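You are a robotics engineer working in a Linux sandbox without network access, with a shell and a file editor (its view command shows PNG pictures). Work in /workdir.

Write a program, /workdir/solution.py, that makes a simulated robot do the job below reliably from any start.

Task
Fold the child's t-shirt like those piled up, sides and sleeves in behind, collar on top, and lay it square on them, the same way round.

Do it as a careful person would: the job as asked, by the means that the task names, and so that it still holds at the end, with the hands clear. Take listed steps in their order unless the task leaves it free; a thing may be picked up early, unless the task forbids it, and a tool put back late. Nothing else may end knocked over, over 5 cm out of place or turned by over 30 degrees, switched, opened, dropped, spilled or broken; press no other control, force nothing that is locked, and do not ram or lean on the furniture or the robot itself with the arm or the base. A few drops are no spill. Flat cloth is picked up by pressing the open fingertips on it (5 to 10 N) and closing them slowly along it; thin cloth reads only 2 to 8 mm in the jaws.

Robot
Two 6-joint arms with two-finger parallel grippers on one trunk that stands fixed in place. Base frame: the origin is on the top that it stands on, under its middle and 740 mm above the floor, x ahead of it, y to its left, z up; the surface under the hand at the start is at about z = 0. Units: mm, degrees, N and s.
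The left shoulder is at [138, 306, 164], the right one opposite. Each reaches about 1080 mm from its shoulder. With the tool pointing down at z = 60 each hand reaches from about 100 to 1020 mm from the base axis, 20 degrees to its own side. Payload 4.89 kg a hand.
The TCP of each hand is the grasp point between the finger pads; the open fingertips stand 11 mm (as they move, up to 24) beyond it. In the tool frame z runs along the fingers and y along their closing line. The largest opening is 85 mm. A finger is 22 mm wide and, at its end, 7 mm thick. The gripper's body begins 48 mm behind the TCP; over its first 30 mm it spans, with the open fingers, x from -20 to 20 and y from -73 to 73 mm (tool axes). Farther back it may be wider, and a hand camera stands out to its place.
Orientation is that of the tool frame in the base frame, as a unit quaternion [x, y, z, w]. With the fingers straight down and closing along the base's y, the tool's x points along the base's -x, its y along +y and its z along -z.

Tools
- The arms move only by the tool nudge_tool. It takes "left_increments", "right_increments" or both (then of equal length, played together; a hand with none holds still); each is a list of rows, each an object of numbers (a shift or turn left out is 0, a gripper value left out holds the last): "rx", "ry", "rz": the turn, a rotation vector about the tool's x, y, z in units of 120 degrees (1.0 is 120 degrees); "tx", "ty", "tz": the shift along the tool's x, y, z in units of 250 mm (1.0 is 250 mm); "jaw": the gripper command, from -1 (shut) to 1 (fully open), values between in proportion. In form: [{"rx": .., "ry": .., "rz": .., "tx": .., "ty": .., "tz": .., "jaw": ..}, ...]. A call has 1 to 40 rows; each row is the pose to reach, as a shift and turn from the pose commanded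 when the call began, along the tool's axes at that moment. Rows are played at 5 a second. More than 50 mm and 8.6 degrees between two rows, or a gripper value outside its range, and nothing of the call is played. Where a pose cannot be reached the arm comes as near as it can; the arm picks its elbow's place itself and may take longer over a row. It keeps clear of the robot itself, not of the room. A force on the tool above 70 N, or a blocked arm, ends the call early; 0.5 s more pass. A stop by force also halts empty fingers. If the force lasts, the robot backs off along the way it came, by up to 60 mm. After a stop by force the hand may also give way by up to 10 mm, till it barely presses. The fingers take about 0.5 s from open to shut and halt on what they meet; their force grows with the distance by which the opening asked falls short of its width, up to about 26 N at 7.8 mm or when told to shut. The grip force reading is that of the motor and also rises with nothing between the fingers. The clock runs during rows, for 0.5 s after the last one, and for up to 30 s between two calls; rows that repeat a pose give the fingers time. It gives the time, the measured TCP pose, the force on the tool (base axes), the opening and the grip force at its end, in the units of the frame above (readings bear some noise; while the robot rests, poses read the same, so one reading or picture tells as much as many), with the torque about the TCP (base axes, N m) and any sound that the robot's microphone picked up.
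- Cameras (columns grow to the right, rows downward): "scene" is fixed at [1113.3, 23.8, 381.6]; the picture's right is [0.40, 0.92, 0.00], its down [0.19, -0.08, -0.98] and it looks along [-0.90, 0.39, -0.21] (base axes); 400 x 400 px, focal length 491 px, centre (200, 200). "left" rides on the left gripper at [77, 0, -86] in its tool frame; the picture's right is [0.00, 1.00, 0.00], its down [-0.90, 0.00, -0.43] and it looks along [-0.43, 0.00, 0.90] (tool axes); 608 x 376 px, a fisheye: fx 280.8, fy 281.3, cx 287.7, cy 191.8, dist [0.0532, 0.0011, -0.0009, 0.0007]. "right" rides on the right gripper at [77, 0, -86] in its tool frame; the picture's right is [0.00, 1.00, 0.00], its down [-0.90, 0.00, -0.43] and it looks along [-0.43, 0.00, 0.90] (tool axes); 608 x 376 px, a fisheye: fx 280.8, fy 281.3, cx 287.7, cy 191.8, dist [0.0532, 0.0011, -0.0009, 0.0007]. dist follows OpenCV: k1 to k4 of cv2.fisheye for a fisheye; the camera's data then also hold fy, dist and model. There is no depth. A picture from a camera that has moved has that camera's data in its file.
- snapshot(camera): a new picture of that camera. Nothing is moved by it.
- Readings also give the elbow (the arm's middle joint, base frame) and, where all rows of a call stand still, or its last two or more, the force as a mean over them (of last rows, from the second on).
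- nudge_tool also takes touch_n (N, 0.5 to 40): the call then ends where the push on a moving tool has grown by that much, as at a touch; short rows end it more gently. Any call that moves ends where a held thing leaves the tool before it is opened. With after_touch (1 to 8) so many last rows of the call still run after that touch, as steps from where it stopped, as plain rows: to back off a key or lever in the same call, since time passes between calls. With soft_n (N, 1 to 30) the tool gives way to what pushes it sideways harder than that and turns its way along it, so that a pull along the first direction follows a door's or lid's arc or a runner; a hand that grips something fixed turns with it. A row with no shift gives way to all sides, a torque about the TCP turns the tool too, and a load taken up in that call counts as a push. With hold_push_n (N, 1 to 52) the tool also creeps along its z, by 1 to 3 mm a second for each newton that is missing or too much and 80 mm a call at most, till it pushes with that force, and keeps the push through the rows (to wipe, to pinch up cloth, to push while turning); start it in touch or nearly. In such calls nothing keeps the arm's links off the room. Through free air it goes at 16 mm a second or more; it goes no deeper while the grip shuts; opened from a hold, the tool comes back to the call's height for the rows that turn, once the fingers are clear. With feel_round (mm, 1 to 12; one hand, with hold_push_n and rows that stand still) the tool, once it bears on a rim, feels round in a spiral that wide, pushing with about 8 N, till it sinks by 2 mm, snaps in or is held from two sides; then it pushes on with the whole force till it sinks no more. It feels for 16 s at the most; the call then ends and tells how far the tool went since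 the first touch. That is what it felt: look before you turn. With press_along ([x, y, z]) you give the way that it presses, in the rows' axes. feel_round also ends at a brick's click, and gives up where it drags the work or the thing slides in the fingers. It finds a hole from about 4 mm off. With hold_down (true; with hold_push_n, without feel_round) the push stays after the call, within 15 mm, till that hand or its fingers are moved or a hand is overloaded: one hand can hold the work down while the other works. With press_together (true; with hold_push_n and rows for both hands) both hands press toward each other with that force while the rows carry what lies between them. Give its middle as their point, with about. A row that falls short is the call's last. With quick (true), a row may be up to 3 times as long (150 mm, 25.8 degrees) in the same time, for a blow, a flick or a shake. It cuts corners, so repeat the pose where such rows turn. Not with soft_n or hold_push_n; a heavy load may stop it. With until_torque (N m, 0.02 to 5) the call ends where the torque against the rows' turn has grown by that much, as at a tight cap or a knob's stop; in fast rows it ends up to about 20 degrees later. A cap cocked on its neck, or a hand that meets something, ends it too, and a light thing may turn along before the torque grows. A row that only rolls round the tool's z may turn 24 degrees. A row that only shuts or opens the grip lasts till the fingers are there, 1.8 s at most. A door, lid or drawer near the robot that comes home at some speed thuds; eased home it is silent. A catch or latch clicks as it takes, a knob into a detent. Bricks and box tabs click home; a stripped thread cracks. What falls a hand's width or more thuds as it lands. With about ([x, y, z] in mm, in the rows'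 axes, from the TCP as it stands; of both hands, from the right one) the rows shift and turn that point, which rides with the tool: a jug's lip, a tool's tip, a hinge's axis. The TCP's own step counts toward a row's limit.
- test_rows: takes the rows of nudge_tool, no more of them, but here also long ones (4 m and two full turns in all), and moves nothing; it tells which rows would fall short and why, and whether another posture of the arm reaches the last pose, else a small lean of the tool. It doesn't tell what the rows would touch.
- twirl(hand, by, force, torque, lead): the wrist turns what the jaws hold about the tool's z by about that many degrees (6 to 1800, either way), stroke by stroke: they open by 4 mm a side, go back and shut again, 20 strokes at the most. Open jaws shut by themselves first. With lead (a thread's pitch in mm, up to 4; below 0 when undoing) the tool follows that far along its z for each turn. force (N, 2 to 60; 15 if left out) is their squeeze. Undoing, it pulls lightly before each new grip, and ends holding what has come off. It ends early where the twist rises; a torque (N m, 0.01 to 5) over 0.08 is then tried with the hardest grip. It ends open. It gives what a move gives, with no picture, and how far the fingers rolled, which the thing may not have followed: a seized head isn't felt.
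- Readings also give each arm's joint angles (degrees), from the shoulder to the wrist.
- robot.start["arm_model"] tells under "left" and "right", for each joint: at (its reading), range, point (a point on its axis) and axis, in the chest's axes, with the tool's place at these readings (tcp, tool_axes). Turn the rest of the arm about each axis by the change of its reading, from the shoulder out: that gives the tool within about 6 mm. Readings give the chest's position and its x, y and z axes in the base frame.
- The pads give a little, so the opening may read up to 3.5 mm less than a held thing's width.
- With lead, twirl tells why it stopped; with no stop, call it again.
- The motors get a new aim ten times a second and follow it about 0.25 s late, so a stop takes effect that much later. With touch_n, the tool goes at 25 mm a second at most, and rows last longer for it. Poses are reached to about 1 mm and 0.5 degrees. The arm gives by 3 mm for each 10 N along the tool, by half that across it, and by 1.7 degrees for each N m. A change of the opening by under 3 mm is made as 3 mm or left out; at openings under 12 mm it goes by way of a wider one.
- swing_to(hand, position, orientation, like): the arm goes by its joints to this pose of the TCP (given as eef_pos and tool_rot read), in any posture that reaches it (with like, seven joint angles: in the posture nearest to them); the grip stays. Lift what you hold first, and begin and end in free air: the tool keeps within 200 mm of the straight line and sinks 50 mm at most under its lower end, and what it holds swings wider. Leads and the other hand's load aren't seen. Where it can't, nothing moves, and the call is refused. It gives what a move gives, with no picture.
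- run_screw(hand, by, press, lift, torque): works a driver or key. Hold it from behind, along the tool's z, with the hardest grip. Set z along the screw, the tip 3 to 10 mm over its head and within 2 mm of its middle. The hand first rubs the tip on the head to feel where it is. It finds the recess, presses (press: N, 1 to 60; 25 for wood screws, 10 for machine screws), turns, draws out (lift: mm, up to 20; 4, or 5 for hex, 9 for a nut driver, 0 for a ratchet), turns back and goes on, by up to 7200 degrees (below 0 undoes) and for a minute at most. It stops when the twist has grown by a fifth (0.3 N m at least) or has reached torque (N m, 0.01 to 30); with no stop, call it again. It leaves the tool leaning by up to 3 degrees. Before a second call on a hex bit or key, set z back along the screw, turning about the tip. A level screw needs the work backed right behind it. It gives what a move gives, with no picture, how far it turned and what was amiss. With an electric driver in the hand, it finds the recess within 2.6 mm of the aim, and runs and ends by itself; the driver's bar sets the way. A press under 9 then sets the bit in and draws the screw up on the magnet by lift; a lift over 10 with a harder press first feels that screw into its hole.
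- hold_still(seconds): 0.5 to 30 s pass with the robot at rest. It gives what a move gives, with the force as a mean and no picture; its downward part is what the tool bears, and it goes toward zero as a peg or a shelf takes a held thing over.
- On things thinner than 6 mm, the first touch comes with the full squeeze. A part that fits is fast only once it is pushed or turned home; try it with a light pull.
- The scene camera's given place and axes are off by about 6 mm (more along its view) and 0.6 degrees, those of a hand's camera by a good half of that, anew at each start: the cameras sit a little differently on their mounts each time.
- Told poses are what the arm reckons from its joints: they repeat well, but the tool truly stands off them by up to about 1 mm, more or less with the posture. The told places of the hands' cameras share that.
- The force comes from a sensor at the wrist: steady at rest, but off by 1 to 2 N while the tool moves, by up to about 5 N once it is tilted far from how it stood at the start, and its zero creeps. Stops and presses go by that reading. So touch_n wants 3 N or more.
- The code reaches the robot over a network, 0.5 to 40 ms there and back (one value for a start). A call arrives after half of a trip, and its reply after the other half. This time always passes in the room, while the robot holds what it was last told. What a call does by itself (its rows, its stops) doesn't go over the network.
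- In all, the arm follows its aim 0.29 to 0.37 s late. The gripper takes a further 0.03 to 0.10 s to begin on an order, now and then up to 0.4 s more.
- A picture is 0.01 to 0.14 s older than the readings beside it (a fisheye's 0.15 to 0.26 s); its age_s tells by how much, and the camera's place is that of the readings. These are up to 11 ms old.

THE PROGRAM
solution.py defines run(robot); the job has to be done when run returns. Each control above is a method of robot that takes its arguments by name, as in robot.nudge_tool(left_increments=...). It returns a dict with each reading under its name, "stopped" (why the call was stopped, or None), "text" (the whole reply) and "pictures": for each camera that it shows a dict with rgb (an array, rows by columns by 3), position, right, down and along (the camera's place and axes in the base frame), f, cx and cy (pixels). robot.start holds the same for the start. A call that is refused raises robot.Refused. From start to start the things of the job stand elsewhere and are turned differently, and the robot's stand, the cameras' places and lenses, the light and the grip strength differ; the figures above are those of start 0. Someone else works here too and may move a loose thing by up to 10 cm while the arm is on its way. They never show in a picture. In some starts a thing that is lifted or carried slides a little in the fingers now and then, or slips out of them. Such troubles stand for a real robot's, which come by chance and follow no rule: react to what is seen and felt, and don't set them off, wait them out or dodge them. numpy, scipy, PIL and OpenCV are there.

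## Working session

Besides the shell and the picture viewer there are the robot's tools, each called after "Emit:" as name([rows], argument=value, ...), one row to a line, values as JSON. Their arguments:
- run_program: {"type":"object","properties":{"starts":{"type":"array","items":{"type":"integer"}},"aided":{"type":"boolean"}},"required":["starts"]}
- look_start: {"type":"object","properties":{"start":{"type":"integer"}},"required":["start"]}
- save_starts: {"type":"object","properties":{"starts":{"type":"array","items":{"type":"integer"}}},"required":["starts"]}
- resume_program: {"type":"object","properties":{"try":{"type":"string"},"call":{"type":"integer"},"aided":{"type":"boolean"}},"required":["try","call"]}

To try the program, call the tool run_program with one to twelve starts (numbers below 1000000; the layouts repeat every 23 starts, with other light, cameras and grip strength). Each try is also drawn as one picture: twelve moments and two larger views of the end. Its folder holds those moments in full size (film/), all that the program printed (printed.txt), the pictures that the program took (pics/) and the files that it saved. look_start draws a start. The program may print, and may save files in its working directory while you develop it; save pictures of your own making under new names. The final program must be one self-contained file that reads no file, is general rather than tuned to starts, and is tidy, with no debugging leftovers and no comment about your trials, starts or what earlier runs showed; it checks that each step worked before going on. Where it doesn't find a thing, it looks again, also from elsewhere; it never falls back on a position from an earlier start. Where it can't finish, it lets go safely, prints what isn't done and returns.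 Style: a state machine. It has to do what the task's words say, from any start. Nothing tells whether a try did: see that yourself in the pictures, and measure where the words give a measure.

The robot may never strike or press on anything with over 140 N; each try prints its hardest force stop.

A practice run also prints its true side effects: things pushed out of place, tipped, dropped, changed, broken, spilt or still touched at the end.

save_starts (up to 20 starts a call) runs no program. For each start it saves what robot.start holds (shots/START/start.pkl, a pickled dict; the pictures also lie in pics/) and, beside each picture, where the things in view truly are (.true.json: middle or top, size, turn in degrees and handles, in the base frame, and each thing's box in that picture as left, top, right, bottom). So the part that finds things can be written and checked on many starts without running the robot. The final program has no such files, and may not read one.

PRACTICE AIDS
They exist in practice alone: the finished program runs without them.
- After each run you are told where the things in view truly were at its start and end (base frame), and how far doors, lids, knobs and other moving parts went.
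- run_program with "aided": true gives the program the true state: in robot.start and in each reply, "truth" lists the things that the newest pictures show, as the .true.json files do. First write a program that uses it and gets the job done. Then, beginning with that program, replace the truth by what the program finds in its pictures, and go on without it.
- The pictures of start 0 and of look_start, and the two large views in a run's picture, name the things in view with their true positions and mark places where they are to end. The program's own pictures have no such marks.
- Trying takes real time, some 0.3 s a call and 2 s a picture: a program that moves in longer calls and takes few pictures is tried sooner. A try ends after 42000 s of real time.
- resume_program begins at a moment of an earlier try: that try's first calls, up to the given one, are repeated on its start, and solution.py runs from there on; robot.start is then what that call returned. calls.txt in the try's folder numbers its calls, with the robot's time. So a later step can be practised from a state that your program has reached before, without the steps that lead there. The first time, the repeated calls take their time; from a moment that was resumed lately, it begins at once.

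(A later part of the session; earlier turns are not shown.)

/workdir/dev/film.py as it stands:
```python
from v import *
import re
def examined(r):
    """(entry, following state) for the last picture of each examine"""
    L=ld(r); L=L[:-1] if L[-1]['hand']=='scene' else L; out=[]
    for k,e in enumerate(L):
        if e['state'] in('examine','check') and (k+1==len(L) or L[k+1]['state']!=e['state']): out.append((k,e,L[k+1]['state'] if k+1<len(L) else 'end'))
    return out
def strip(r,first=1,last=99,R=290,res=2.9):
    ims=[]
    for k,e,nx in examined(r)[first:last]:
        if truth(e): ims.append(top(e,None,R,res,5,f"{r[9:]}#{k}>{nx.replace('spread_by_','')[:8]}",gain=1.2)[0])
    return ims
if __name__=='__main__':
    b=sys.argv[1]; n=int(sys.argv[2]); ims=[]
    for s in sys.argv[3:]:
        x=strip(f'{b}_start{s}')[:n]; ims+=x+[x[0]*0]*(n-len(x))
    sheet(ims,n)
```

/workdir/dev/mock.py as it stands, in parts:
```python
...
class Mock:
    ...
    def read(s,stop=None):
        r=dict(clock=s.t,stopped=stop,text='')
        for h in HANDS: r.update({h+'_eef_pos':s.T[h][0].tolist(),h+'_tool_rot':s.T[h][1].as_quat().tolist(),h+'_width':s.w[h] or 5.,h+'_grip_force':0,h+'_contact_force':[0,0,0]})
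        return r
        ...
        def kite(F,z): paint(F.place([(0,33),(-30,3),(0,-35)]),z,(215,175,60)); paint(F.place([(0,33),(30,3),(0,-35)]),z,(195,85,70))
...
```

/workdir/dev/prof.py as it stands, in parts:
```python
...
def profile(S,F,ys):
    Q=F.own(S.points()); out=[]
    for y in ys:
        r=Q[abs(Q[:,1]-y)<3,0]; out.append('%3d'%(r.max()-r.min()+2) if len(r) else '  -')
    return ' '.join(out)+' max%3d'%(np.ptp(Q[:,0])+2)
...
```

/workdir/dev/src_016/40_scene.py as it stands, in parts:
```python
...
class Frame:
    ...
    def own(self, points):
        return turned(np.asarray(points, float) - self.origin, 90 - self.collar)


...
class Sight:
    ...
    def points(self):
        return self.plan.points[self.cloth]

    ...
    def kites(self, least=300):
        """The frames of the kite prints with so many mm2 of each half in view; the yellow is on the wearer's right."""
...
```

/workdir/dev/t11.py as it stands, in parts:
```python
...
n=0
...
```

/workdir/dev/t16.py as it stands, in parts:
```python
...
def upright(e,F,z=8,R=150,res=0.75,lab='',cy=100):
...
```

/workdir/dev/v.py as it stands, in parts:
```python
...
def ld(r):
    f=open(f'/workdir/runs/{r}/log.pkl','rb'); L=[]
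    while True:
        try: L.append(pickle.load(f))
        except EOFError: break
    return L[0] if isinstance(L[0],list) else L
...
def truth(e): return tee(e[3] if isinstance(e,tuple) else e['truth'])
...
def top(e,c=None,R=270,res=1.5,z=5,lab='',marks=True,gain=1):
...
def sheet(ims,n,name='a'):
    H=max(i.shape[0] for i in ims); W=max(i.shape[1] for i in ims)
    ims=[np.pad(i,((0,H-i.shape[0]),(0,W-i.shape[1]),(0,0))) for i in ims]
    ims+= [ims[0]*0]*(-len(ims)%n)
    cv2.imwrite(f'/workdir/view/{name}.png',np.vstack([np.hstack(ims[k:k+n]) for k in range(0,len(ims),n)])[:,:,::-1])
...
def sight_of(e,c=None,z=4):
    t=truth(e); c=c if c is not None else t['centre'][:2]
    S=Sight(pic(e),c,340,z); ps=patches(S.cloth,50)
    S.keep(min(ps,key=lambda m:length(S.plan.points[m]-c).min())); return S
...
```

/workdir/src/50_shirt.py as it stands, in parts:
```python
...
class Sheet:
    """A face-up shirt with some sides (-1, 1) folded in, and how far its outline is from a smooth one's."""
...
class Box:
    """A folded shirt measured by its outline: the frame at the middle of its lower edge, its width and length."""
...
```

Emit:
run_program(starts=[207,208,209,210,211,214,215,217,221,223,230,231], aided=true)

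```text
start 207: the program ran to its end; ended at 238 s after 112 calls; force stops 0; side effects: none; picture: runs/018_start207/film.png
truly, at the start (base frame, mm): small t-shirt middle [474.0, 533.0, 32.0], its own corners (two of the hem, then the upper outer ends) [[561.0, 481.0, 6.0], [511.0, 555.0, 2.0], [479.0, 635.0, 3.0], [428.0, 444.0, 1.0]], the middle of its top edge [380.0, 583.0, 9.0], 23% lying open; folded t-shirt middle [708.0, 291.0, 30.0], turned 42.0 degrees; folded t-shirt middle [709.0, 288.0, 10.0], turned 40.0 degrees
truly, at the end (base frame, mm): small t-shirt middle [720.0, 285.0, 53.0], its own corners (two of the hem, then the upper outer ends) [[610.0, 313.0, 51.0], [703.0, 382.0, 49.0], [682.0, 279.0, 46.0], [731.0, 322.0, 61.0]], the middle of its top edge [665.0, 355.0, 43.0], 27% lying open
done: the shirt lies folded on the pile
survey draw_out ends corner cuffs hem tuck tuck tuck_again t=238

start 208: the program ran to its end; ended at 194 s after 91 calls; force stops 0; side effects: none; picture: runs/018_start208/film.png
truly, at the start (base frame, mm): small t-shirt middle [481.0, 508.0, 32.0], its own corners (two of the hem, then the upper outer ends) [[582.0, 496.0, 6.0], [505.0, 542.0, 2.0], [444.0, 602.0, 3.0], [476.0, 407.0, 1.0]], the middle of its top edge [375.0, 514.0, 9.0], 23% lying open; folded t-shirt middle [671.0, 322.0, 30.0], turned 57.0 degrees; folded t-shirt middle [671.0, 316.0, 10.0], turned 55.0 degrees
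truly, at the end (base frame, mm): small t-shirt middle [390.0, -9.0, 12.0], its own corners (two of the hem, then the upper outer ends) [[283.0, 15.0, 8.0], [344.0, 80.0, 8.0], [342.0, -1.0, 11.0], [392.0, 24.0, 14.0]], the middle of its top edge [322.0, 53.0, 5.0], 27% lying open
exp: T3 the left hand holds too little cloth
not done: the shirt is not folded and on the pile
survey draw_out ends corner cuffs hem tuck tuck t=194

start 209: the program ran to its end; ended at 239 s after 111 calls; force stops 0; side effects: none; picture: runs/018_start209/film.png
truly, at the start (base frame, mm): small t-shirt middle [529.0, 561.0, 32.0], its own corners (two of the hem, then the upper outer ends) [[616.0, 509.0, 6.0], [566.0, 583.0, 2.0], [534.0, 663.0, 3.0], [483.0, 472.0, 1.0]], the middle of its top edge [436.0, 611.0, 9.0], 23% lying open
truly, at the end (base frame, mm): small t-shirt middle [691.0, 343.0, 53.0], its own corners (two of the hem, then the upper outer ends) [[593.0, 381.0, 51.0], [633.0, 430.0, 52.0], [654.0, 398.0, 49.0], [684.0, 373.0, 54.0]], the middle of its top edge [620.0, 393.0, 68.0], 28% lying open
done: the shirt lies folded on the pile
survey draw_out ends corner cuffs hem tuck tuck tuck_again t=239

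start 210: the program ran to its end; ended at 227 s after 102 calls; force stops 0; side effects: none; picture: runs/018_start210/film.png
truly, at the start (base frame, mm): small t-shirt middle [488.0, 551.0, 32.0], its own corners (two of the hem, then the upper outer ends) [[570.0, 492.0, 6.0], [526.0, 570.0, 2.0], [502.0, 652.0, 3.0], [434.0, 466.0, 1.0]], the middle of its top edge [399.0, 609.0, 9.0], 23% lying open; folded t-shirt middle [706.0, 291.0, 30.0], turned 53.0 degrees; folded t-shirt middle [705.0, 286.0, 10.0], turned 52.0 degrees
truly, at the end (base frame, mm): small t-shirt middle [715.0, 288.0, 54.0], its own corners (two of the hem, then the upper outer ends) [[621.0, 300.0, 50.0], [671.0, 345.0, 52.0], [667.0, 321.0, 51.0], [669.0, 317.0, 63.0]], the middle of its top edge [640.0, 351.0, 42.0], 28% lying open
done: the shirt lies folded on the pile
survey draw_out ends corner cuffs hem tuck tuck t=227

start 211: the program ran to its end; ended at 264 s after 122 calls; force stops 0; side effects: none; picture: runs/018_start211/film.png
truly, at the start (base frame, mm): small t-shirt middle [484.0, 547.0, 32.0], its own corners (two of the hem, then the upper outer ends) [[576.0, 504.0, 6.0], [519.0, 572.0, 2.0], [479.0, 648.0, 3.0], [448.0, 453.0, 1.0]], the middle of its top edge [386.0, 586.0, 9.0], 23% lying open; folded t-shirt middle [718.0, 304.0, 30.0], turned 39.0 degrees; folded t-shirt middle [719.0, 300.0, 10.0], turned 37.0 degrees
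truly, at the end (base frame, mm): small t-shirt middle [399.0, 47.0, 10.0], its own corners (two of the hem, then the upper outer ends) [[413.0, -35.0, 3.0], [476.0, 21.0, 5.0], [311.0, 81.0, 1.0], [367.0, 117.0, 7.0]], the middle of its top edge [281.0, 140.0, 2.0], 40% lying open
exp: S the left hand holds too little cloth
not done: the shirt is not folded and on the pile
survey draw_out ends corner cuffs corner cuffs draw_out ends corner cuffs hem tuck tuck t=264

start 214: the program ran to its end; ended at 179 s after 81 calls; force stops 0; side effects: none; picture: runs/018_start214/film.png
truly, at the start (base frame, mm): small t-shirt middle [477.0, 497.0, 32.0], its own corners (two of the hem, then the upper outer ends) [[574.0, 468.0, 6.0], [507.0, 527.0, 2.0], [457.0, 596.0, 3.0], [454.0, 399.0, 1.0]], the middle of its top edge [374.0, 522.0, 9.0], 23% lying open; folded t-shirt middle [701.0, 312.0, 30.0], turned 37.0 degrees; folded t-shirt middle [702.0, 307.0, 10.0], turned 36.0 degrees
truly, at the end (base frame, mm): small t-shirt middle [378.0, 78.0, 10.0], its own corners (two of the hem, then the upper outer ends) [[459.0, 60.0, 3.0], [443.0, 131.0, 7.0], [318.0, 30.0, 1.0], [293.0, 64.0, 16.0]], the middle of its top edge [229.0, 28.0, 2.0], 41% lying open
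exp: S the right hand holds too little cloth
not done: the shirt is not folded and on the pile
survey draw_out ends corner cuffs hem tuck tuck t=179

start 215: the program ran to its end; ended at 193 s after 96 calls; force stops 0; side effects: child tee on the floor; picture: runs/018_start215/film.png
truly, at the start (base frame, mm): small t-shirt middle [497.0, 547.0, 32.0], its own corners (two of the hem, then the upper outer ends) [[591.0, 509.0, 6.0], [530.0, 574.0, 2.0], [487.0, 648.0, 3.0], [465.0, 451.0, 1.0]], the middle of its top edge [397.0, 581.0, 9.0], 23% lying open
truly, at the end (base frame, mm): small t-shirt middle [569.0, -105.0, -714.0], its own corners (two of the hem, then the upper outer ends) [[579.0, -105.0, -738.0], [627.0, -39.0, -739.0], [515.0, -73.0, -729.0], [512.0, -99.0, -736.0]], the middle of its top edge [536.0, -121.0, -716.0], 21% lying open
n fold_in_half
    try: experiment(J, script)
         ~~~~~~~~~~^^^^^^^^^^^
  File "solution.py", line 1632, in experiment
    STATE[0] = "after " + step; measure()
                                ~~~~~~~^^
  File "solution.py", line 1589, in measure
    J.kite = J.sight.kites()[0]; J.box = Box(J.sight, J.kite)
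             ^^^^^^^^^^^^^
AttributeError: 'NoneType' object has no attribute 'kites'

survey draw_out ends corner cuffs hem tuck tuck t=193

start 217: the program ran to its end; ended at 180 s after 82 calls; force stops 0; side effects: none; picture: runs/018_start217/film.png
truly, at the start (base frame, mm): small t-shirt middle [468.0, 515.0, 32.0], its own corners (two of the hem, then the upper outer ends) [[541.0, 444.0, 6.0], [509.0, 527.0, 2.0], [497.0, 613.0, 3.0], [403.0, 439.0, 1.0]], the middle of its top edge [389.0, 585.0, 9.0], 23% lying open; folded t-shirt middle [706.0, 284.0, 30.0], turned 55.0 degrees
truly, at the end (base frame, mm): small t-shirt middle [386.0, 45.0, 9.0], its own corners (two of the hem, then the upper outer ends) [[409.0, -144.0, 2.0], [490.0, -35.0, 3.0], [292.0, 96.0, 1.0], [361.0, 134.0, 11.0]], the middle of its top edge [276.0, 170.0, 2.0], 50% lying open
exp: S the left hand holds too little cloth
not done: the shirt is not folded and on the pile
survey draw_out ends corner cuffs hem tuck tuck t=180

start 221: the program ran to its end; ended at 163 s after 81 calls; force stops 0; side effects: none; picture: runs/018_start221/film.png
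truly, at the start (base frame, mm): small t-shirt middle [482.0, 544.0, 32.0], its own corners (two of the hem, then the upper outer ends) [[579.0, 516.0, 6.0], [512.0, 574.0, 2.0], [461.0, 644.0, 3.0], [460.0, 446.0, 1.0]], the middle of its top edge [379.0, 568.0, 10.0], 23% lying open
truly, at the end (base frame, mm): small t-shirt middle [408.0, 42.0, 10.0], its own corners (two of the hem, then the upper outer ends) [[472.0, -76.0, 1.0], [491.0, 14.0, 2.0], [323.0, 68.0, 1.0], [353.0, 101.0, 16.0]], the middle of its top edge [278.0, 133.0, 2.0], 43% lying open
exp: S the left hand holds too little cloth
not done: the shirt is not folded and on the pile
survey draw_out ends corner cuffs hem tuck tuck t=163

start 223: the program ran to its end; ended at 192 s after 99 calls; force stops 0; side effects: child tee on the floor; picture: runs/018_start223/film.png
truly, at the start (base frame, mm): small t-shirt middle [504.0, 484.0, 32.0], its own corners (two of the hem, then the upper outer ends) [[594.0, 436.0, 6.0], [540.0, 508.0, 2.0], [505.0, 586.0, 3.0], [463.0, 393.0, 1.0]], the middle of its top edge [408.0, 529.0, 9.0], 23% lying open; folded t-shirt middle [713.0, 327.0, 30.0], turned 49.0 degrees; folded t-shirt middle [713.0, 323.0, 10.0], turned 47.0 degrees
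truly, at the end (base frame, mm): small t-shirt middle [566.0, -110.0, -718.0], its own corners (two of the hem, then the upper outer ends) [[555.0, -173.0, -739.0], [626.0, -42.0, -739.0], [524.0, -1.0, -735.0], [455.0, -87.0, -736.0]], the middle of its top edge [523.0, -104.0, -728.0], 25% lying open
n fold_in_half
    try: experiment(J, script)
         ~~~~~~~~~~^^^^^^^^^^^
  File "solution.py", line 1632, in experiment
    STATE[0] = "after " + step; measure()
                                ~~~~~~~^^
  File "solution.py", line 1589, in measure
    J.kite = J.sight.kites()[0]; J.box = Box(J.sight, J.kite)
             ^^^^^^^^^^^^^
AttributeError: 'NoneType' object has no attribute 'kites'

survey draw_out ends corner cuffs hem tuck tuck t=192

start 230: the program ran to its end; ended at 176 s after 85 calls; force stops 0; side effects: child tee on the floor; picture: runs/018_start230/film.png
truly, at the start (base frame, mm): small t-shirt middle [474.0, 533.0, 32.0], its own corners (two of the hem, then the upper outer ends) [[561.0, 481.0, 6.0], [511.0, 555.0, 2.0], [479.0, 635.0, 3.0], [428.0, 444.0, 1.0]], the middle of its top edge [380.0, 583.0, 9.0], 23% lying open; folded t-shirt middle [708.0, 291.0, 30.0], turned 42.0 degrees; folded t-shirt middle [709.0, 288.0, 10.0], turned 40.0 degrees
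truly, at the end (base frame, mm): small t-shirt middle [543.0, -115.0, -720.0], its own corners (two of the hem, then the upper outer ends) [[549.0, -204.0, -738.0], [655.0, -56.0, -739.0], [524.0, -41.0, -731.0], [407.0, -210.0, -728.0]], the middle of its top edge [518.0, -80.0, -739.0], 31% lying open
n fold_in_half
    try: experiment(J, script)
         ~~~~~~~~~~^^^^^^^^^^^
  File "solution.py", line 1632, in experiment
    STATE[0] = "after " + step; measure()
                                ~~~~~~~^^
  File "solution.py", line 1589, in measure
    J.kite = J.sight.kites()[0]; J.box = Box(J.sight, J.kite)
             ^^^^^^^^^^^^^
AttributeError: 'NoneType' object has no attribute 'kites'

survey draw_out ends corner cuffs hem tuck tuck t=176

start 231: the program ran to its end; ended at 188 s after 92 calls; force stops 0; side effects: none; picture: runs/018_start231/film.png
truly, at the start (base frame, mm): small t-shirt middle [481.0, 508.0, 32.0], its own corners (two of the hem, then the upper outer ends) [[582.0, 496.0, 6.0], [505.0, 542.0, 2.0], [444.0, 602.0, 3.0], [476.0, 407.0, 1.0]], the middle of its top edge [375.0, 514.0, 9.0], 23% lying open; folded t-shirt middle [671.0, 322.0, 30.0], turned 57.0 degrees; folded t-shirt middle [671.0, 316.0, 10.0], turned 55.0 degrees
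truly, at the end (base frame, mm): small t-shirt middle [515.0, -62.0, 14.0], its own corners (two of the hem, then the upper outer ends) [[411.0, -42.0, 8.0], [489.0, 23.0, 2.0], [587.0, -6.0, 1.0], [465.0, -157.0, 5.0]], the middle of its top edge [463.0, 2.0, 2.0], 30% lying open
exp: t3 the left hand holds too little cloth
not done: the shirt is not folded and on the pile
survey draw_out ends corner cuffs hem tuck tuck t=188
```

```bash
cd /workdir/dev; cat > t25.py <<'E'
from v import *
from t16 import upright
from prof import profile
ims=[]
for s in sys.argv[2:]:
    L=ld(f'{sys.argv[1]}_start{s}'); E=[e for e in L if e['hand']!='scene' and e['state'].startswith('after') and truth(e)]
    E=[e for k,e in enumerate(E) if k+1==len(E) or E[k+1]['state']!=e['state']]; row=[]
    for e in E:
        t=truth(e); z=60 if t['centre'][2]>40 else 18
        try:
            S=sight_of(e,z=z); B=Box(S,S.kites()[0]); F=B.frame
        except Exception as x: continue
        print(s,e['state'],profile(S,F,(15,60,110,150)),'len %d'%B.length,'kite %d'%B.kite[0],'top',t['top_z'],[F.own(c[:2]).round().astype(int).tolist() for c in t['own_corners']])
        row.append(upright(e,F,z,135,.9,f"{s} {e['state'][6:]}",100))
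    ims+=row+[np.zeros((9,9,3),np.uint8)]*(4-len(row))
sheet(ims,4)
E
rm -f ../view/a.png; OMP_NUM_THREADS=1 python t25.py 018 207 208 209 210 231; for s in 208 211 214 215 217 221 223 230 231; do echo $s; sed -n '/== experiment/,$p' ../runs/018_start$s/dev.txt | grep -E "^(--|SETB)|rows=14.*w[0-9]\.[0-9] " | cut -c1-140; done
```

```text
207 after H1 163 169 183 193 max195 len 194 kite 0 top 33.0 [[-79, 191], [60, 177], [-35, 122], [36, 109]]
207 after P140 163 170 174 177 max184 len 195 kite 0 top 34.0 [[-67, 190], [58, 178], [-29, 120], [41, 108]]
207 after T2 170 172 180 183 max186 len 190 kite 2 top 79.0 [[-71, 176], [57, 167], [-31, 105], [34, 104]]
207 after P150 172 170 172 175 max177 len 189 kite 1 top 79.0 [[-64, 177], [52, 168], [-32, 104], [33, 104]]
208 after H1 157 168 180 181 max183 len 193 kite 0 top 36.0 [[-68, 176], [32, 179], [-32, 124], [23, 106]]
208 after P125 159 166 166 170 max171 len 194 kite -2 top 39.0 [[-59, 181], [28, 183], [-31, 126], [22, 110]]
209 after H1 164 172 185 185 max187 len 194 kite -12 top 54.0 [[-65, 154], [61, 162], [1, 133], [25, 107]]
209 after T1 163 181 200 203 max208 len 191 kite -13 top 71.0 [[-47, 190], [40, 186], [24, 150], [20, 113]]
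209 after P140 163 176 179 178 max185 len 190 kite -12 top 74.0 [[-42, 189], [38, 186], [23, 150], [19, 111]]
209 after P125 161 171 168 167 max175 len 188 kite -13 top 76.0 [[-34, 186], [29, 185], [17, 149], [16, 110]]
210 after H1 163 170 182 189 max191 len 209 kite 12 top 36.0 [[-50, 167], [41, 146], [4, 141], [21, 152]]
210 after T1 161 173 190 200 max201 len 205 kite 11 top 79.0 [[-45, 179], [37, 165], [11, 156], [6, 152]]
210 after P150 162 170 182 183 max187 len 204 kite 10 top 78.0 [[-42, 180], [35, 167], [10, 155], [7, 153]]
210 after P135 163 167 175 172 max177 len 203 kite 9 top 79.0 [[-38, 178], [28, 165], [6, 154], [4, 150]]
231 after U 170 167 167 166 max175 len 315 kite 4 top 38.0 [[-47, 60], [40, 44], [-39, 236], [24, 209]]
231 after S 210 259 222 149 max262 len 153 kite 6 top 52.0 [[-50, 148], [54, 137], [93, 51], [-94, 33]]
208
-- H1
66 t=147.5 real=2081 rows=14 |l [412, 103, 37] w7.2 g8 F[-0.3, -1.3, 0.0] |r [344, 37, 39] w7.6 g9 F[-0.3, -1.0, -0.6] 
-- P125
-- T3
87 t=187.9 real=2577 rows=14 |l [410, 60, 37] w3.6 g41 F[2.6, 0.5, 0.7] |r [322, -26, 39] w6.5 g11 F[-2.3, -1.6, -0.8] 
SETBACK the left hand holds too little cloth
211
-- U
107 t=238.1 real=3091 rows=14 |l [492, 40, 36] w7.2 g8 F[-0.1, 0.5, -1.1] |r [410, -49, 36] w7.2 g10 F[0.2, -0.1, -0.3] 
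-- S
118 t=257.0 real=3239 rows=14 |l [351, 181, 36] w2.9 g43 F[-0.7, -0.3, -1.0] |r [268, 91, 35] w3.1 g42 F[0.8, 0.2, -0.2] 
SETBACK the left hand holds too little cloth
214
-- U
66 t=153.6 real=1991 rows=14 |l [423, 154, 37] w6.8 g11 F[0.1, -0.2, -0.2] |r [462, 49, 37] w7.2 g13 F[-0.6, -0.1, -0.9] 
-- S
77 t=172.4 real=2298 rows=14 |l [240, 85, 36] w3.2 g5 F[-0.2, 0.1, -0.3] |r [280, -21, 36] w2.5 g21 F[-0.1, 0.7, -0.6] 
SETBACK the right hand holds too little cloth
215
-- U
66 t=145.0 real=2020 rows=14 |l [504, 32, 36] w6.3 g16 F[-0.2, 0.1, -0.1] |r [424, -49, 36] w6.0 g26 F[0.3, 0.4, 0.2] 
-- S
77 t=163.9 real=2295 rows=14 |l [347, 198, 37] w3.6 g38 F[-0.5, -0.2, -0.5] |r [266, 116, 35] w3.9 g38 F[0.4, 0.9, 0.4] 
217
-- U
67 t=152.9 real=1948 rows=14 |l [479, 13, 36] w6.8 g7 F[0.3, -0.3, -0.2] |r [393, -60, 37] w7.3 g7 F[0.2, 0.1, -0.8] 
-- S
78 t=172.6 real=2214 rows=14 |l [334, 183, 36] w2.3 g42 F[-0.4, -0.2, 0.0] |r [246, 107, 36] w2.3 g42 F[-0.1, -0.4, -0.2] 
SETBACK the left hand holds too little cloth
221
-- U
66 t=138.0 real=1914 rows=14 |l [500, 46, 36] w4.3 g44 F[0.0, 0.1, 0.3] |r [430, -50, 36] w7.9 g12 F[-1.2, -0.7, 0.9] 
-- S
77 t=155.9 real=2178 rows=14 |l [326, 158, 35] w2.4 g7 F[-0.2, 0.9, -0.1] |r [262, 53, 36] w2.4 g44 F[-0.5, -0.5, 1.3] 
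SETBACK the left hand holds too little cloth
223
-- U
69 t=145.5 real=1985 rows=14 |l [498, 28, 36] w4.8 g40 F[-0.1, -1.0, 0.1] |r [413, -56, 36] w6.1 g12 F[0.0, -0.1, -0.4] 
-- S
80 t=164.3 real=2266 rows=14 |l [352, 184, 35] w4.0 g40 F[-0.7, -0.7, 0.1] |r [266, 97, 36] w3.5 g40 F[0.1, 0.3, 0.0] 
230
-- D
66 t=146.9 real=2022 rows=14 |l [328, 204, 36] w3.7 g35 F[-0.5, -0.8, -0.6] |r [246, 124, 34] w3.7 g27 F[0.5, 1.1, -0.4] 
231
-- U
66 t=140.4 real=1932 rows=14 |l [497, 39, 36] w5.9 g18 F[0.0, -0.6, 0.1] |r [410, -44, 36] w7.3 g5 F[-0.3, 0.4, -0.6] 
-- S
77 t=158.7 real=2176 rows=14 |l [370, 194, 36] w5.6 g5 F[-0.9, -0.4, 0.5] |r [278, 110, 36] w4.0 g4 F[-0.2, 0.4, -0.2] 
-- t3
88 t=181.6 real=2568 rows=14 |l [564, 27, 38] w4.0 g6 F[-0.1, -0.3, 0.2] |r [426, -125, 39] w4.0 g4 F[-0.1, 0.1, 0.0] 
SETBACK the left hand holds too little cloth
```

View /workdir/view/a.png

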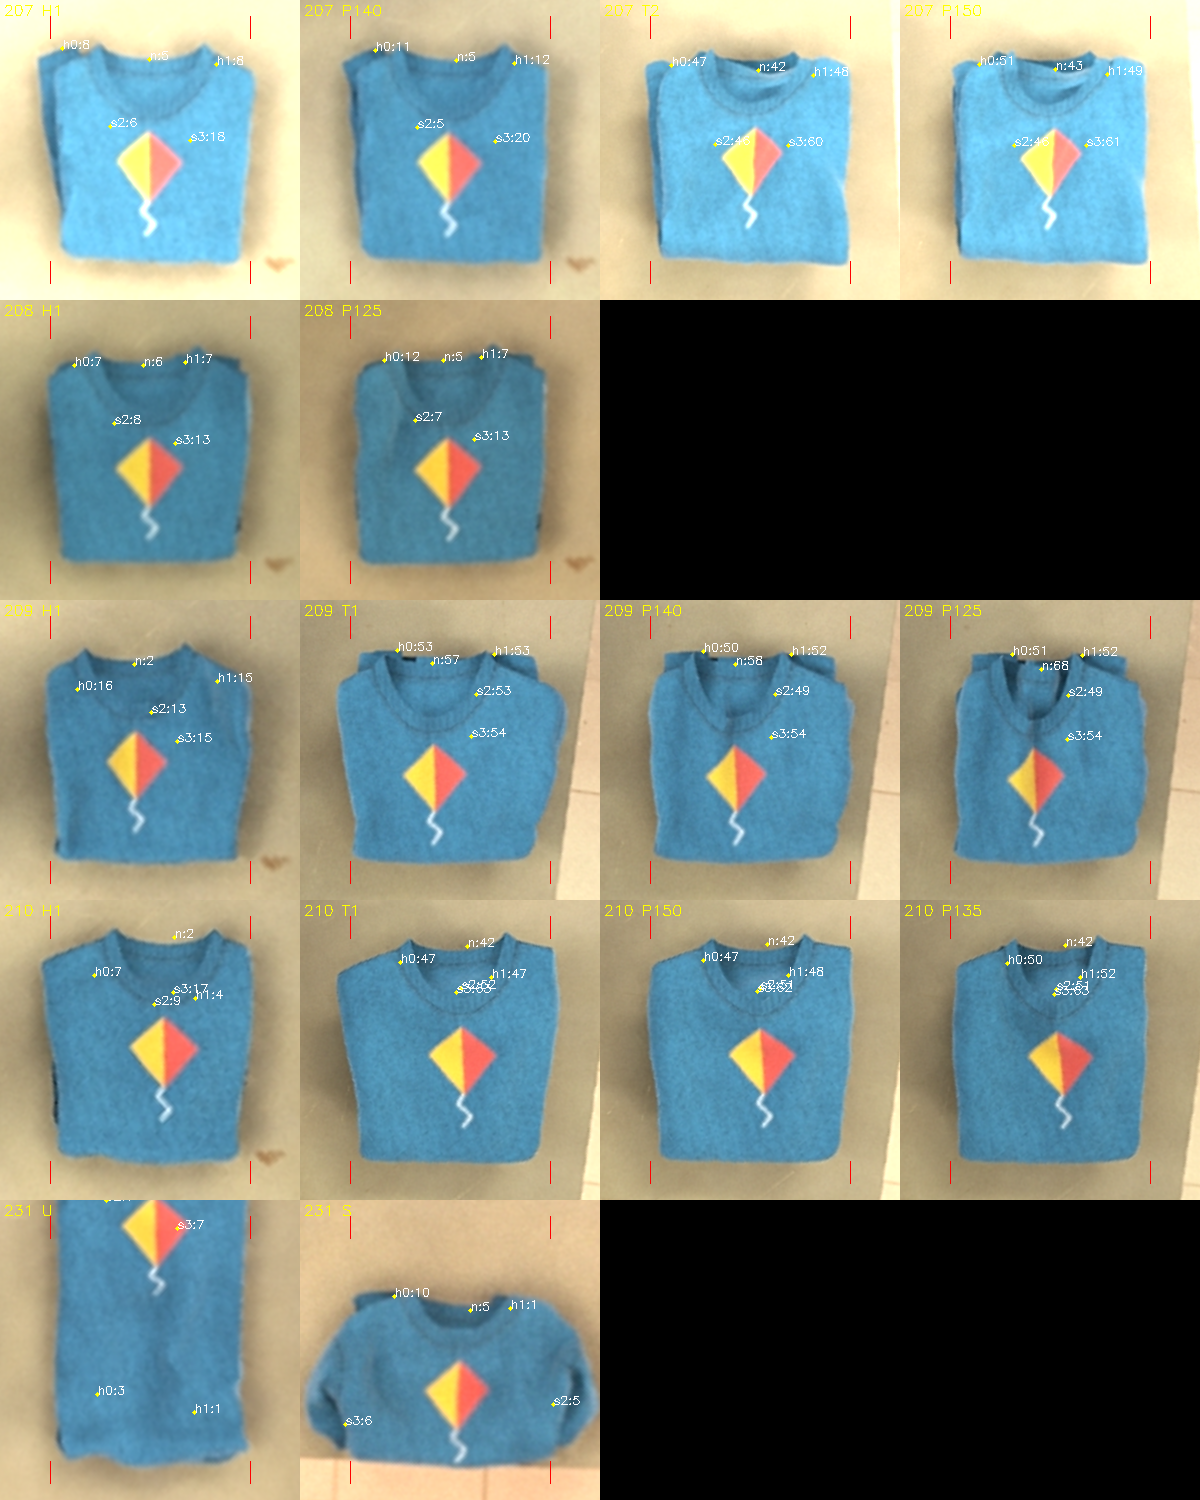

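```bash
cd /workdir; python - <<'E'
import glob,re,ast
for r in sorted(glob.glob('runs/01[678]_start*')):
    out=[]
    for l in open(r+'/dev.txt'):
        if l.startswith('== ') and l.split()[1] in('tuck_side','tuck_again','fold_in_half','stack','experiment','spread_by_hem'): out.append({'tuck_side':'T','tuck_again':'AGAIN','fold_in_half':'H','experiment':'H','stack':'S','spread_by_hem':'|hem'}[l.split()[1]])
        if l.startswith('-- '): out.append(l.split()[1])
        if l.startswith('Sheet') and out:
            d=ast.literal_eval(l[6:l.rindex('}')+1])
            if d['lack']<60: out.append('[k%d,%d l%d e%d,%d]'%(*d['kite'],d['lack'],*d['excess']))
        if l.startswith('Box') and out:
            d=ast.literal_eval(l[4:l.rindex('}')+1]); out.append('(%d/%dx%d k%d,%d e%d l%d)'%(d['width'],d.get('base',0),d['length'],d['kite'][0],d['length']-d['kite'][1],d['excess'],d['lack']))
    print(r[-3:],' '.join(out))
E
```

```text
161 |hem [k-1,-3 l0 e8,9] T [k8,-1 l6 e7,13] T [k13,1 l1 e6,14] H (166/0x390 k13,108 e4 l3) (183/0x195 k14,115 e8 l8) S (191/0x196 k16,125 e7 l10)
162 |hem [k-4,-4 l0 e11,9] T [k0,-1 l2 e10,12] T [k-1,3 l4 e13,15] H (151/0x395 k-4,111 e8 l3) (169/0x199 k-6,113 e9 l8) S (191/0x200 k-14,122 e13 l14)
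163 |hem [k2,-1 l-1 e10,11] T [k4,0 l2 e11,11] T [k-2,3 l4 e17,9] H (149/0x390 k-4,106 e8 l5) (168/0x210 k-6,105 e8 l8) S (168/0x205 k-5,103 e10 l10) S (173/0x212 k-2,117 e14 l9)
164 |hem [k-6,-1 l0 e12,14] T [k7,1 l6 e7,15] T [k7,5 l7 e9,14] H (153/0x398 k5,111 e13 l6) (175/0x197 k2,112 e11 l12) S (170/0x187 k1,108 e14 l11) S (173/0x189 k1,109 e13 l10) S (185/0x200 k4,116 e15 l10)
165 |hem [k2,-3 l0 e9,11] T [k11,-1 l6 e9,17] T [k9,4 l7 e11,15] H (147/0x394 k9,108 e7 l6) (169/0x209 k4,115 e11 l11) S (168/0x205 k4,113 e13 l7)
166 |hem [k-2,-4 l1 e5,10] T [k4,-6 l5 e5,12] T [k8,-2 l6 e15,14] H (166/0x389 k5,111 e9 l9) (181/0x197 k6,114 e13 l10) S (192/0x192 k9,118 e16 l13)
167 |hem [k-5,-5 l1 e8,6] T [k1,-2 l5 e10,11] T [k-3,3 l7 e9,11] H (149/0x387 k-6,104 e7 l5) (179/0x207 k-8,103 e10 l14) S (180/0x203 k-7,104 e8 l13) S (181/0x209 k-12,103 e12 l11)
170 |hem [k-2,-6 l3 e3,8] T [k2,0 l3 e3,11] T [k-2,5 l14 e3,9] [k18,-12 l26 e1,6] |hem [k3,-6 l10 e5,14] T [k8,1 l8 e1,15] T [k1,4 l4 e5,13] H (143/0x388 k1,104 e5 l4) (152/0x189 k-4,103 e5 l4) S (162/0x192 k-1,115 e8 l5)
172 
174 
178 |hem [k0,-8 l6 e9,3] T [k-2,-5 l6 e11,3] T [k-3,-1 l7 e3,1] H (150/0x375 k-6,100 e9 l5) (202/0x201 k2,103 e20 l18) S (193/0x197 k4,103 e20 l17) S (199/0x192 k3,103 e22 l17) S (193/0x189 k4,102 e19 l15)
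179 |hem [k-4,-8 l2 e6,6] T [k0,-5 l4 e5,6] T [k-2,-1 l6 e11,9] H (151/0x385 k-3,106 e5 l5) (160/0x193 k-4,112 e9 l7) S (190/0x194 k2,123 e17 l13)
184 |hem [k3,-4 l0 e5,12] T [k-1,-3 l1 e5,9] T [k-5,-1 l1 e9,5] H (167/171x387 k-6,107 e3 l4) (186/166x200 k-10,112 e5 l8) S (189/172x195 k-10,117 e7 l9)
185 |hem [k-4,-4 l0 e7,10] T [k1,-1 l3 e5,11] T [k-1,-1 l3 e13,7] H (162/169x388 k-1,107 e11 l5) (177/159x204 k2,111 e9 l10) S (180/159x201 k2,115 e11 l11)
186 |hem [k-2,-3 l1 e8,12] T [k5,-1 l7 e7,14] T [k6,0 l-1 e8,17] H (167/182x391 k5,110 e11 l3) (178/169x200 k6,112 e5 l6) S (180/168x203 k7,128 e6 l7)
187 |hem [k-5,-8 l2 e5,7] T [k6,-6 l6 e3,11] T [k10,-2 l1 e7,24] AGAIN [k15,-3 l2 e5,15] H (164/168x384 k17,107 e5 l4) (176/165x202 k16,106 e7 l7) S (179/164x200 k14,116 e9 l9)
188 |hem [k-7,-6 l5 e9,5] T [k3,-3 l11 e6,10] |hem [k-4,-8 l6 e8,5] T [k2,-5 l8 e7,7] T [k0,-3 l3 e16,9] H (167/176x382 k1,106 e11 l6) (179/163x197 k4,112 e8 l8) S (182/163x198 k7,128 e8 l10)
191 |hem [k-8,-5 l2 e9,5] T [k-3,-2 l3 e7,9] T [k-1,0 l1 e10,12] H (167/176x386 k-2,106 e5 l3) (177/168x205 k5,105 e8 l5) S (186/166x199 k5,111 e12 l9)
192 |hem [k-7,-6 l1 e10,11] T [k2,-3 l3 e7,12] T [k7,1 l0 e13,16] H (169/173x390 k6,108 e5 l3) (189/170x197 k12,113 e11 l10) S (191/171x198 k14,125 e10 l9)
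194 |hem [k0,1 l1 e9,13] T [k5,0 l2 e10,14] T [k8,3 l3 e11,18] H (162/172x394 k7,108 e9 l5) (183/165x200 k15,116 e32 l10)
195 |hem [k2,-8 l36 e12,15] |hem [k-14,-10 l30 e41,3] [k-11,-12 l29 e7,6] [k-4,-9 l27 e12,10]
197 |hem |hem
198 |hem [k-13,-5 l3 e14,7] T [k-9,-1 l2 e12,8] T [k-12,1 l2 e14,10] H (165/169x390 k-12,109 e8 l3) (182/159x195 k-9,116 e9 l10) S (190/167x202 k-8,138 e7 l9)
200 |hem [k-10,-2 l0 e14,9] T [k-1,-2 l1 e9,15] T [k-1,2 l0 e13,16] H (164/176x395 k0,112 e8 l3) (186/163x201 k3,113 e7 l11) S (186/165x201 k-1,125 e6 l10)
207 |hem [k1,-2 l0 e8,11] T [k0,0 l5 e10,11] T [k1,0 l1 e21,12] AGAIN [k-4,-1 l2 e16,11] H (168/180x389 k-3,109 e6 l6) H1 (168/180x389 k-3,109 e6 l6) (179/165x196 k0,109 e12 l9) P140 (175/166x197 k-1,110 e8 l5) T2 (177/172x191 k3,98 e6 l5) P150 (174/172x190 k2,98 e2 l4)
208 |hem [k-7,-10 l6 e5,5] T [k-2,-5 l6 e3,6] T [k-1,-2 l2 e9,8] H (166/173x384 k0,106 e6 l4) H1 (166/173x384 k0,106 e6 l4) (175/162x193 k0,111 e4 l7) P125 (170/162x196 k-3,112 e1 l6) T3
209 |hem [k-8,-8 l3 e7,3] T [k-4,-3 l6 e9,8] T [k-8,-4 l2 e29,8] AGAIN [k-10,-3 l4 e12,7] H (167/173x385 k-11,110 e6 l5) H1 (167/173x385 k-11,110 e6 l5) (180/164x197 k-13,108 e5 l7) T1 (193/165x192 k-15,116 e7 l11) P140 (180/165x191 k-13,115 e2 l7) P125 (171/165x189 k-14,115 e2 l7)
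210 |hem [k-8,-3 l1 e11,5] T [k7,0 l10 e5,14] T [k9,0 l1 e19,17] H (168/179x390 k7,109 e9 l6) H1 (168/179x390 k7,109 e9 l6) (178/165x211 k12,111 e10 l8) T1 (185/164x205 k11,113 e8 l10) P150 (180/165x204 k11,112 e3 l9) P135 (173/165x203 k9,112 e2 l5)
211 |hem [k-10,-4 l2 e11,5] T [k-8,-2 l3 e11,6] T [k-10,-1 l1 e15,7] H (169/176x387 k-10,108 e5 l6) U (170/172x315 k-8,109 e5 l4) S
214 |hem [k-8,-5 l1 e8,7] T [k6,-4 l7 e3,12] T [k6,-2 l2 e9,13] H (164/169x386 k6,109 e4 l4) U (164/167x311 k7,110 e4 l4) S
215 |hem [k-5,-2 l0 e12,10] T [k4,-1 l6 e9,13] T [k1,2 l2 e13,16] H (165/182x395 k2,111 e11 l5) U (166/177x375 k2,112 e11 l3) S
217 |hem [k-8,-4 l1 e12,9] T [k3,0 l11 e7,13] T [k3,0 l2 e16,16] H (164/175x392 k3,111 e14 l4) U (168/186x372 k6,114 e20 l5) S
221 |hem [k-4,-2 l-1 e11,6] T [k9,-1 l7 e7,15] T [k7,-2 l0 e15,12] H (167/174x390 k7,109 e8 l5) U (171/176x329 k10,112 e8 l5) S
223 |hem [k-6,-3 l1 e13,12] T [k-2,-1 l5 e12,11] T [k-5,3 l0 e18,16] H (166/169x392 k-4,109 e6 l4) U (169/155x357 k0,110 e20 l3) S
230 |hem [k-10,-3 l1 e15,7] T [k0,2 l2 e11,11] T [k1,4 l1 e15,14] H (167/172x393 k2,109 e5 l5) D
231 |hem [k-8,-4 l0 e11,3] T [k1,-2 l4 e7,15] T [k1,2 l0 e11,17] H (169/170x389 k3,106 e4 l3) U (173/175x323 k4,109 e4 l5) S (252/224x156 k5,94 e5 l13) t3
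```

```bash
cd /workdir/dev; cat > t26.py <<'E'
from v import *
from film import examined
import re,ast
for r in sorted(glob.glob('/workdir/runs/01[78]_start*')):
    r=r.split('/')[-1]; ex=examined(r); txt=open(f'/workdir/runs/{r}/dev.txt').read()
    moves=[ast.literal_eval(m) for m in re.findall(r'== tuck_side\n(?:.*TEST.*\n)*move .*?(\{.*\})',txt)]
    idx=[i for i,(k,e,nx) in enumerate(ex) if nx=='tuck_side']
    if len(idx)<2 or idx[-1]+1>=len(ex): continue
    idx=idx[-2:]; moves=moves[-2:]; out=[]
    for j,(i,tk) in enumerate(zip(idx+[idx[-1]+1],([],[1],[1,-1]))):
        e=ex[i][1]; S=sight_of(e,z=5); K=S.kites()[0]; sh=Sheet(S,K,tk); F=sh.frame; Q=F.own(S.points()); k=F.own(K.origin); t=truth(e)
        def ed(y): q=Q[abs(Q[:,1]-y)<4,0]; return '%4d %3d'%(q.min()-k[0],q.max()-k[0])
        s='k%3d n%3d '%(k[0],F.own(t['neck'][:2])[0]-k[0])+'hem'+ed(20)
        if j: s+=' mid'+ed(180)+' top'+ed(320)
        if j<2: s+=' grip %s'%sorted([(F.own(m[0])-[k[0],0]).round().astype(int).tolist() for m in moves[j].values()],key=lambda p:p[1])
        out.append(s)
    print(r[-3:],' | '.join(out))
E
OMP_NUM_THREADS=1 python t26.py
```

```text
184 k  3 n  0 hem-148 138 grip [[56, 16], [58, 336]] | k -1 n -2 hem-139  87 mid-142  80 top-164  87 grip [[-57, 16], [-57, 335]] | k -4 n -4 hem -80  88 mid -76  85 top -79  90
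185 k -8 n  7 hem-136 152 grip [[60, 17], [59, 336]] | k  0 n  8 hem-139  85 mid-143  77 top-181  83 grip [[-58, 16], [-59, 336]] | k  0 n -2 hem -86  80 mid -75  81 top -89  80
186 k -2 n  9 hem-138 148 grip [[59, 16], [59, 336]] | k  4 n 13 hem-139  79 mid-139  68 top-173  78 grip [[-61, 16], [-60, 335]] | k  5 n  9 hem -90  89 mid -86  77 top -91  76
187 k -4 n 11 hem-137 144 grip [[59, 16], [59, 336]] | k  6 n 15 hem-140  82 mid-140  67 top-173  74 grip [[-60, 17], [-59, 337]] | k 10 n  3 hem -92  94 mid -91  71 top -99  69
188 k -4 n  8 hem-134 135 grip [[60, 16], [59, 336]] | k  1 n  6 hem-128  74 mid-134  75 top-166  79 grip [[-58, 16], [-59, 336]] | k  0 n  2 hem -96  77 mid -78  81 top -91  79
191 k -8 n  2 hem-133 153 grip [[61, 16], [61, 336]] | k -2 n  3 hem-135  87 mid-139  78 top-169  85 grip [[-57, 16], [-57, 336]] | k -1 n  3 hem -90  83 mid -80  82 top -83  84
192 k -5 n  3 hem-136 155 grip [[59, 16], [60, 335]] | k  2 n  9 hem-143  82 mid-142  76 top-171  78 grip [[-58, 16], [-59, 336]] | k  6 n  3 hem -92  78 mid -89  77 top -93  74
194 k  0 n  7 hem-139 144 grip [[59, 16], [58, 336]] | k  5 n  6 hem-143  75 mid-145  72 top-174  74 grip [[-60, 16], [-60, 336]] | k  8 n  2 hem -98  71 mid -83  72 top -93  69
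198 k-13 n -2 hem-128 156 grip [[65, 16], [66, 335]] | k -9 n  0 hem-131  93 mid-139  87 top-163  92 grip [[-55, 16], [-54, 336]] | k-11 n  0 hem -76  90 mid -68  94 top -74  92
200 k -9 n  3 hem-135 154 grip [[61, 15], [63, 335]] | k -1 n  1 hem-135  96 mid-143  78 top-175  82 grip [[-57, 16], [-58, 335]] | k  0 n -4 hem -88  87 mid -79  80 top -85  81
207 k  0 n  0 hem-139 144 grip [[59, 16], [58, 337]] | k  0 n  0 hem-137  91 mid-140  75 top-170  83 grip [[-58, 16], [-58, 335]] | k  0 n -3 hem-100  84 mid -85  77 top -81  81
208 k -7 n  1 hem-129 149 grip [[59, 16], [61, 336]] | k -1 n  4 hem-132  82 mid-138  75 top-160  84 grip [[-58, 16], [-58, 336]] | k  0 n -3 hem -88  82 mid -78  79 top -87  83
209 k -7 n  0 hem-133 148 grip [[61, 16], [61, 335]] | k -4 n  1 hem-131  85 mid-135  76 top-171  87 grip [[-57, 16], [-57, 336]] | k -7 n  0 hem-101  86 mid -74  91 top -78  88
210 k -9 n  8 hem-134 152 grip [[61, 16], [61, 336]] | k  6 n  9 hem-135  73 mid-136  69 top-166  75 grip [[-60, 15], [-60, 335]] | k  8 n  5 hem-107  71 mid -86  71 top -92  72
211 k-11 n  0 hem-126 155 grip [[64, 17], [61, 337]] | k -8 n -1 hem-127  93 mid-136  84 top-160  93 grip [[-55, 15], [-56, 336]] | k-10 n -5 hem -83  90 mid -68  91 top -77  93
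214 k -6 n  4 hem-133 150 grip [[60, 16], [61, 336]] | k  6 n  7 hem-138  74 mid-138  70 top-168  75 grip [[-60, 16], [-60, 336]] | k  6 n  0 hem -89  77 mid -85  76 top -92  72
215 k -5 n  3 hem-136 152 grip [[59, 16], [60, 336]] | k  3 n  0 hem-141  78 mid-141  68 top-179  79 grip [[-58, 16], [-60, 336]] | k  0 n -5 hem -88  90 mid -77  80 top -85  79
217 k -7 n  4 hem-135 152 grip [[60, 16], [60, 336]] | k  2 n  1 hem-130  76 mid-137  73 top-167  79 grip [[-59, 16], [-59, 335]] | k  2 n -4 hem -98  75 mid -80  78 top -90  78
221 k -3 n  7 hem-136 148 grip [[59, 15], [59, 335]] | k  8 n 12 hem-137  71 mid-141  66 top-163  74 grip [[-61, 17], [-61, 336]] | k  6 n  3 hem-100  72 mid -87  76 top -95  75
223 k -3 n  2 hem-138 145 grip [[59, 16], [60, 335]] | k -1 n  3 hem-133  82 mid-138  77 top-165  90 grip [[-57, 16], [-57, 336]] | k -4 n -6 hem -82  84 mid -74  87 top -83  86
230 k -9 n  0 hem-136 153 grip [[63, 16], [63, 336]] | k  0 n -2 hem-137  87 mid-141  77 top-173  80 grip [[-58, 16], [-58, 336]] | k  0 n -4 hem -87  82 mid -79  82 top -90  79
231 k -8 n  6 hem-135 151 grip [[61, 16], [60, 336]] | k  0 n  5 hem-135  80 mid-141  75 top-168  83 grip [[-57, 16], [-59, 336]] | k  3 n  2 hem -91  75 mid -84  78 top -89  84
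```

```bash
cd /workdir/dev; cat > t27.py <<'E'
from v import *
ims=[]
for a in sys.argv[1:]:
    r,k=a.split('#'); e=ld(r)[int(k)]
    ims.append(top(e,(280,-130),340,1.36,5,a,gain=1.2)[0])
sheet(ims,3)
E
rm -f ../view/a.png; OMP_NUM_THREADS=1 python t27.py 017_start195#11 017_start195#15 017_start195#19 017_start197#10 017_start197#16 017_start197#18; sed -n '/== spread_by_hem/,$p' ../runs/017_start195/dev.txt | head -20 | cut -c1-230
```

```text
== spread_by_hem
move -100 flip [100. -60.] -45 {'left': ([162.0, -30.0], [17.0, 0.0, 0.0], [190.0, 30.0, 8.0, -91.0, 0.0, 0.0], 40.0), 'right': ([365.0, -130.0], [107.0, 0.0, 0.0], [10.0, -150.0, 8.0, -1.0, -1.0, 5.0], 40.0)}
43 t=122.1 real=1461 rows=16 |l [155, -8, 151] w45.6 g0 F[0.4, 0.9, 0.0] |r [387, -125, 152] w45.1 g0 F[-0.3, -0.4, 0.2] 
44 snap#12 left ([[154.0, 17.0, 2.0], [404.0, -111.0, 13.0], [331.0, -359.0, 5.0], [-19.0, -146.0, 1.0]], [212.0, -160.0, 8.0], 0.68, 27.0)
45 t=125.5 real=1579 rows=14 |l [163, -28, 34] w2.9 g15 F[0.3, 0.2, -1.1] |r [365, -132, 35] w3.6 g31 F[1.0, -0.2, -0.4] 
46 t=130.1 real=1700 rows=19 |l [503, -300, 425] w2.9 g14 F[1.5, 0.3, 0.8] |r [350, -470, 427] w3.6 g30 F[0.1, 0.9, -0.7] 
47 t=131.5 real=1735 rows=2 |l [515, -290, 426] w2.9 g15 F[0.3, -0.2, 0.5] |r [340, -476, 427] w3.6 g31 F[1.5, 1.5, -0.1] 
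48 t=135.9 real=1850 rows=19 |l [190, 31, 33] w2.9 g14 F[-1.1, -0.7, 0.1] |r [10, -152, 32] w3.6 g30 F[1.6, 1.3, 0.7] 
49 t=138.1 real=1905 rows=8 |l [174, 72, 82] w30.0 g0 F[0.3, 0.5, 0.1] |r [-30, -168, 82] w30.4 g0 F[-0.5, 0.6, -1.2] 
cpu 6.1
== examine
50 t=141.7 real=1989 rows=15 |l [398, 521, 406] w30.0 g0 F[-0.5, 0.0, 0.2] |r [202, -175, 504] w84.8 g0 F[-0.1, 0.2, -0.7] 
51 snap#13 right ([[180.0, 11.0, 24.0], [25.0, -176.0, 7.0], [119.0, -372.0, 11.0], [415.0, -74.0, 5.0]], [321.0, -279.0, 2.0], 0.83, 39.0)
52 t=145.7 real=2081 rows=16 |l [218, -169, 503] w84.8 g0 F[-0.4, 0.7, -0.3] |r [402, -522, 404] w84.8 g0 F[0.3, 0.2, -0.3] 
53 snap#14 left ([[180.0, 11.0, 23.0], [25.0, -176.0, 7.0], [119.0, -372.0, 11.0], [415.0, -74.0, 5.0]], [321.0, -279.0, 2.0], 0.83, 39.0)
54 t=149.8 real=2266 rows=16 |l [398, 521, 406] w84.8 g0 F[0.6, 0.0, 0.3] |r [188, -138, 503] w84.8 g0 F[0.3, -0.4, 0.2] 
55 snap#15 right ([[180.0, 11.0, 23.0], [25.0, -176.0, 7.0], [119.0, -372.0, 11.0], [415.0, -74.0, 5.0]], [321.0, -279.0, 2.0], 0.83, 39.0)
Sheet {'frame': ([55.0, -28.0], -43.7), 'kite': [2.0, -8.0], 'lack': 36.0, 'excess': [12.0, 15.0], 'loose': [], 'stray': 15.0} True
cpu 1.1
== spread_by_hem
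```

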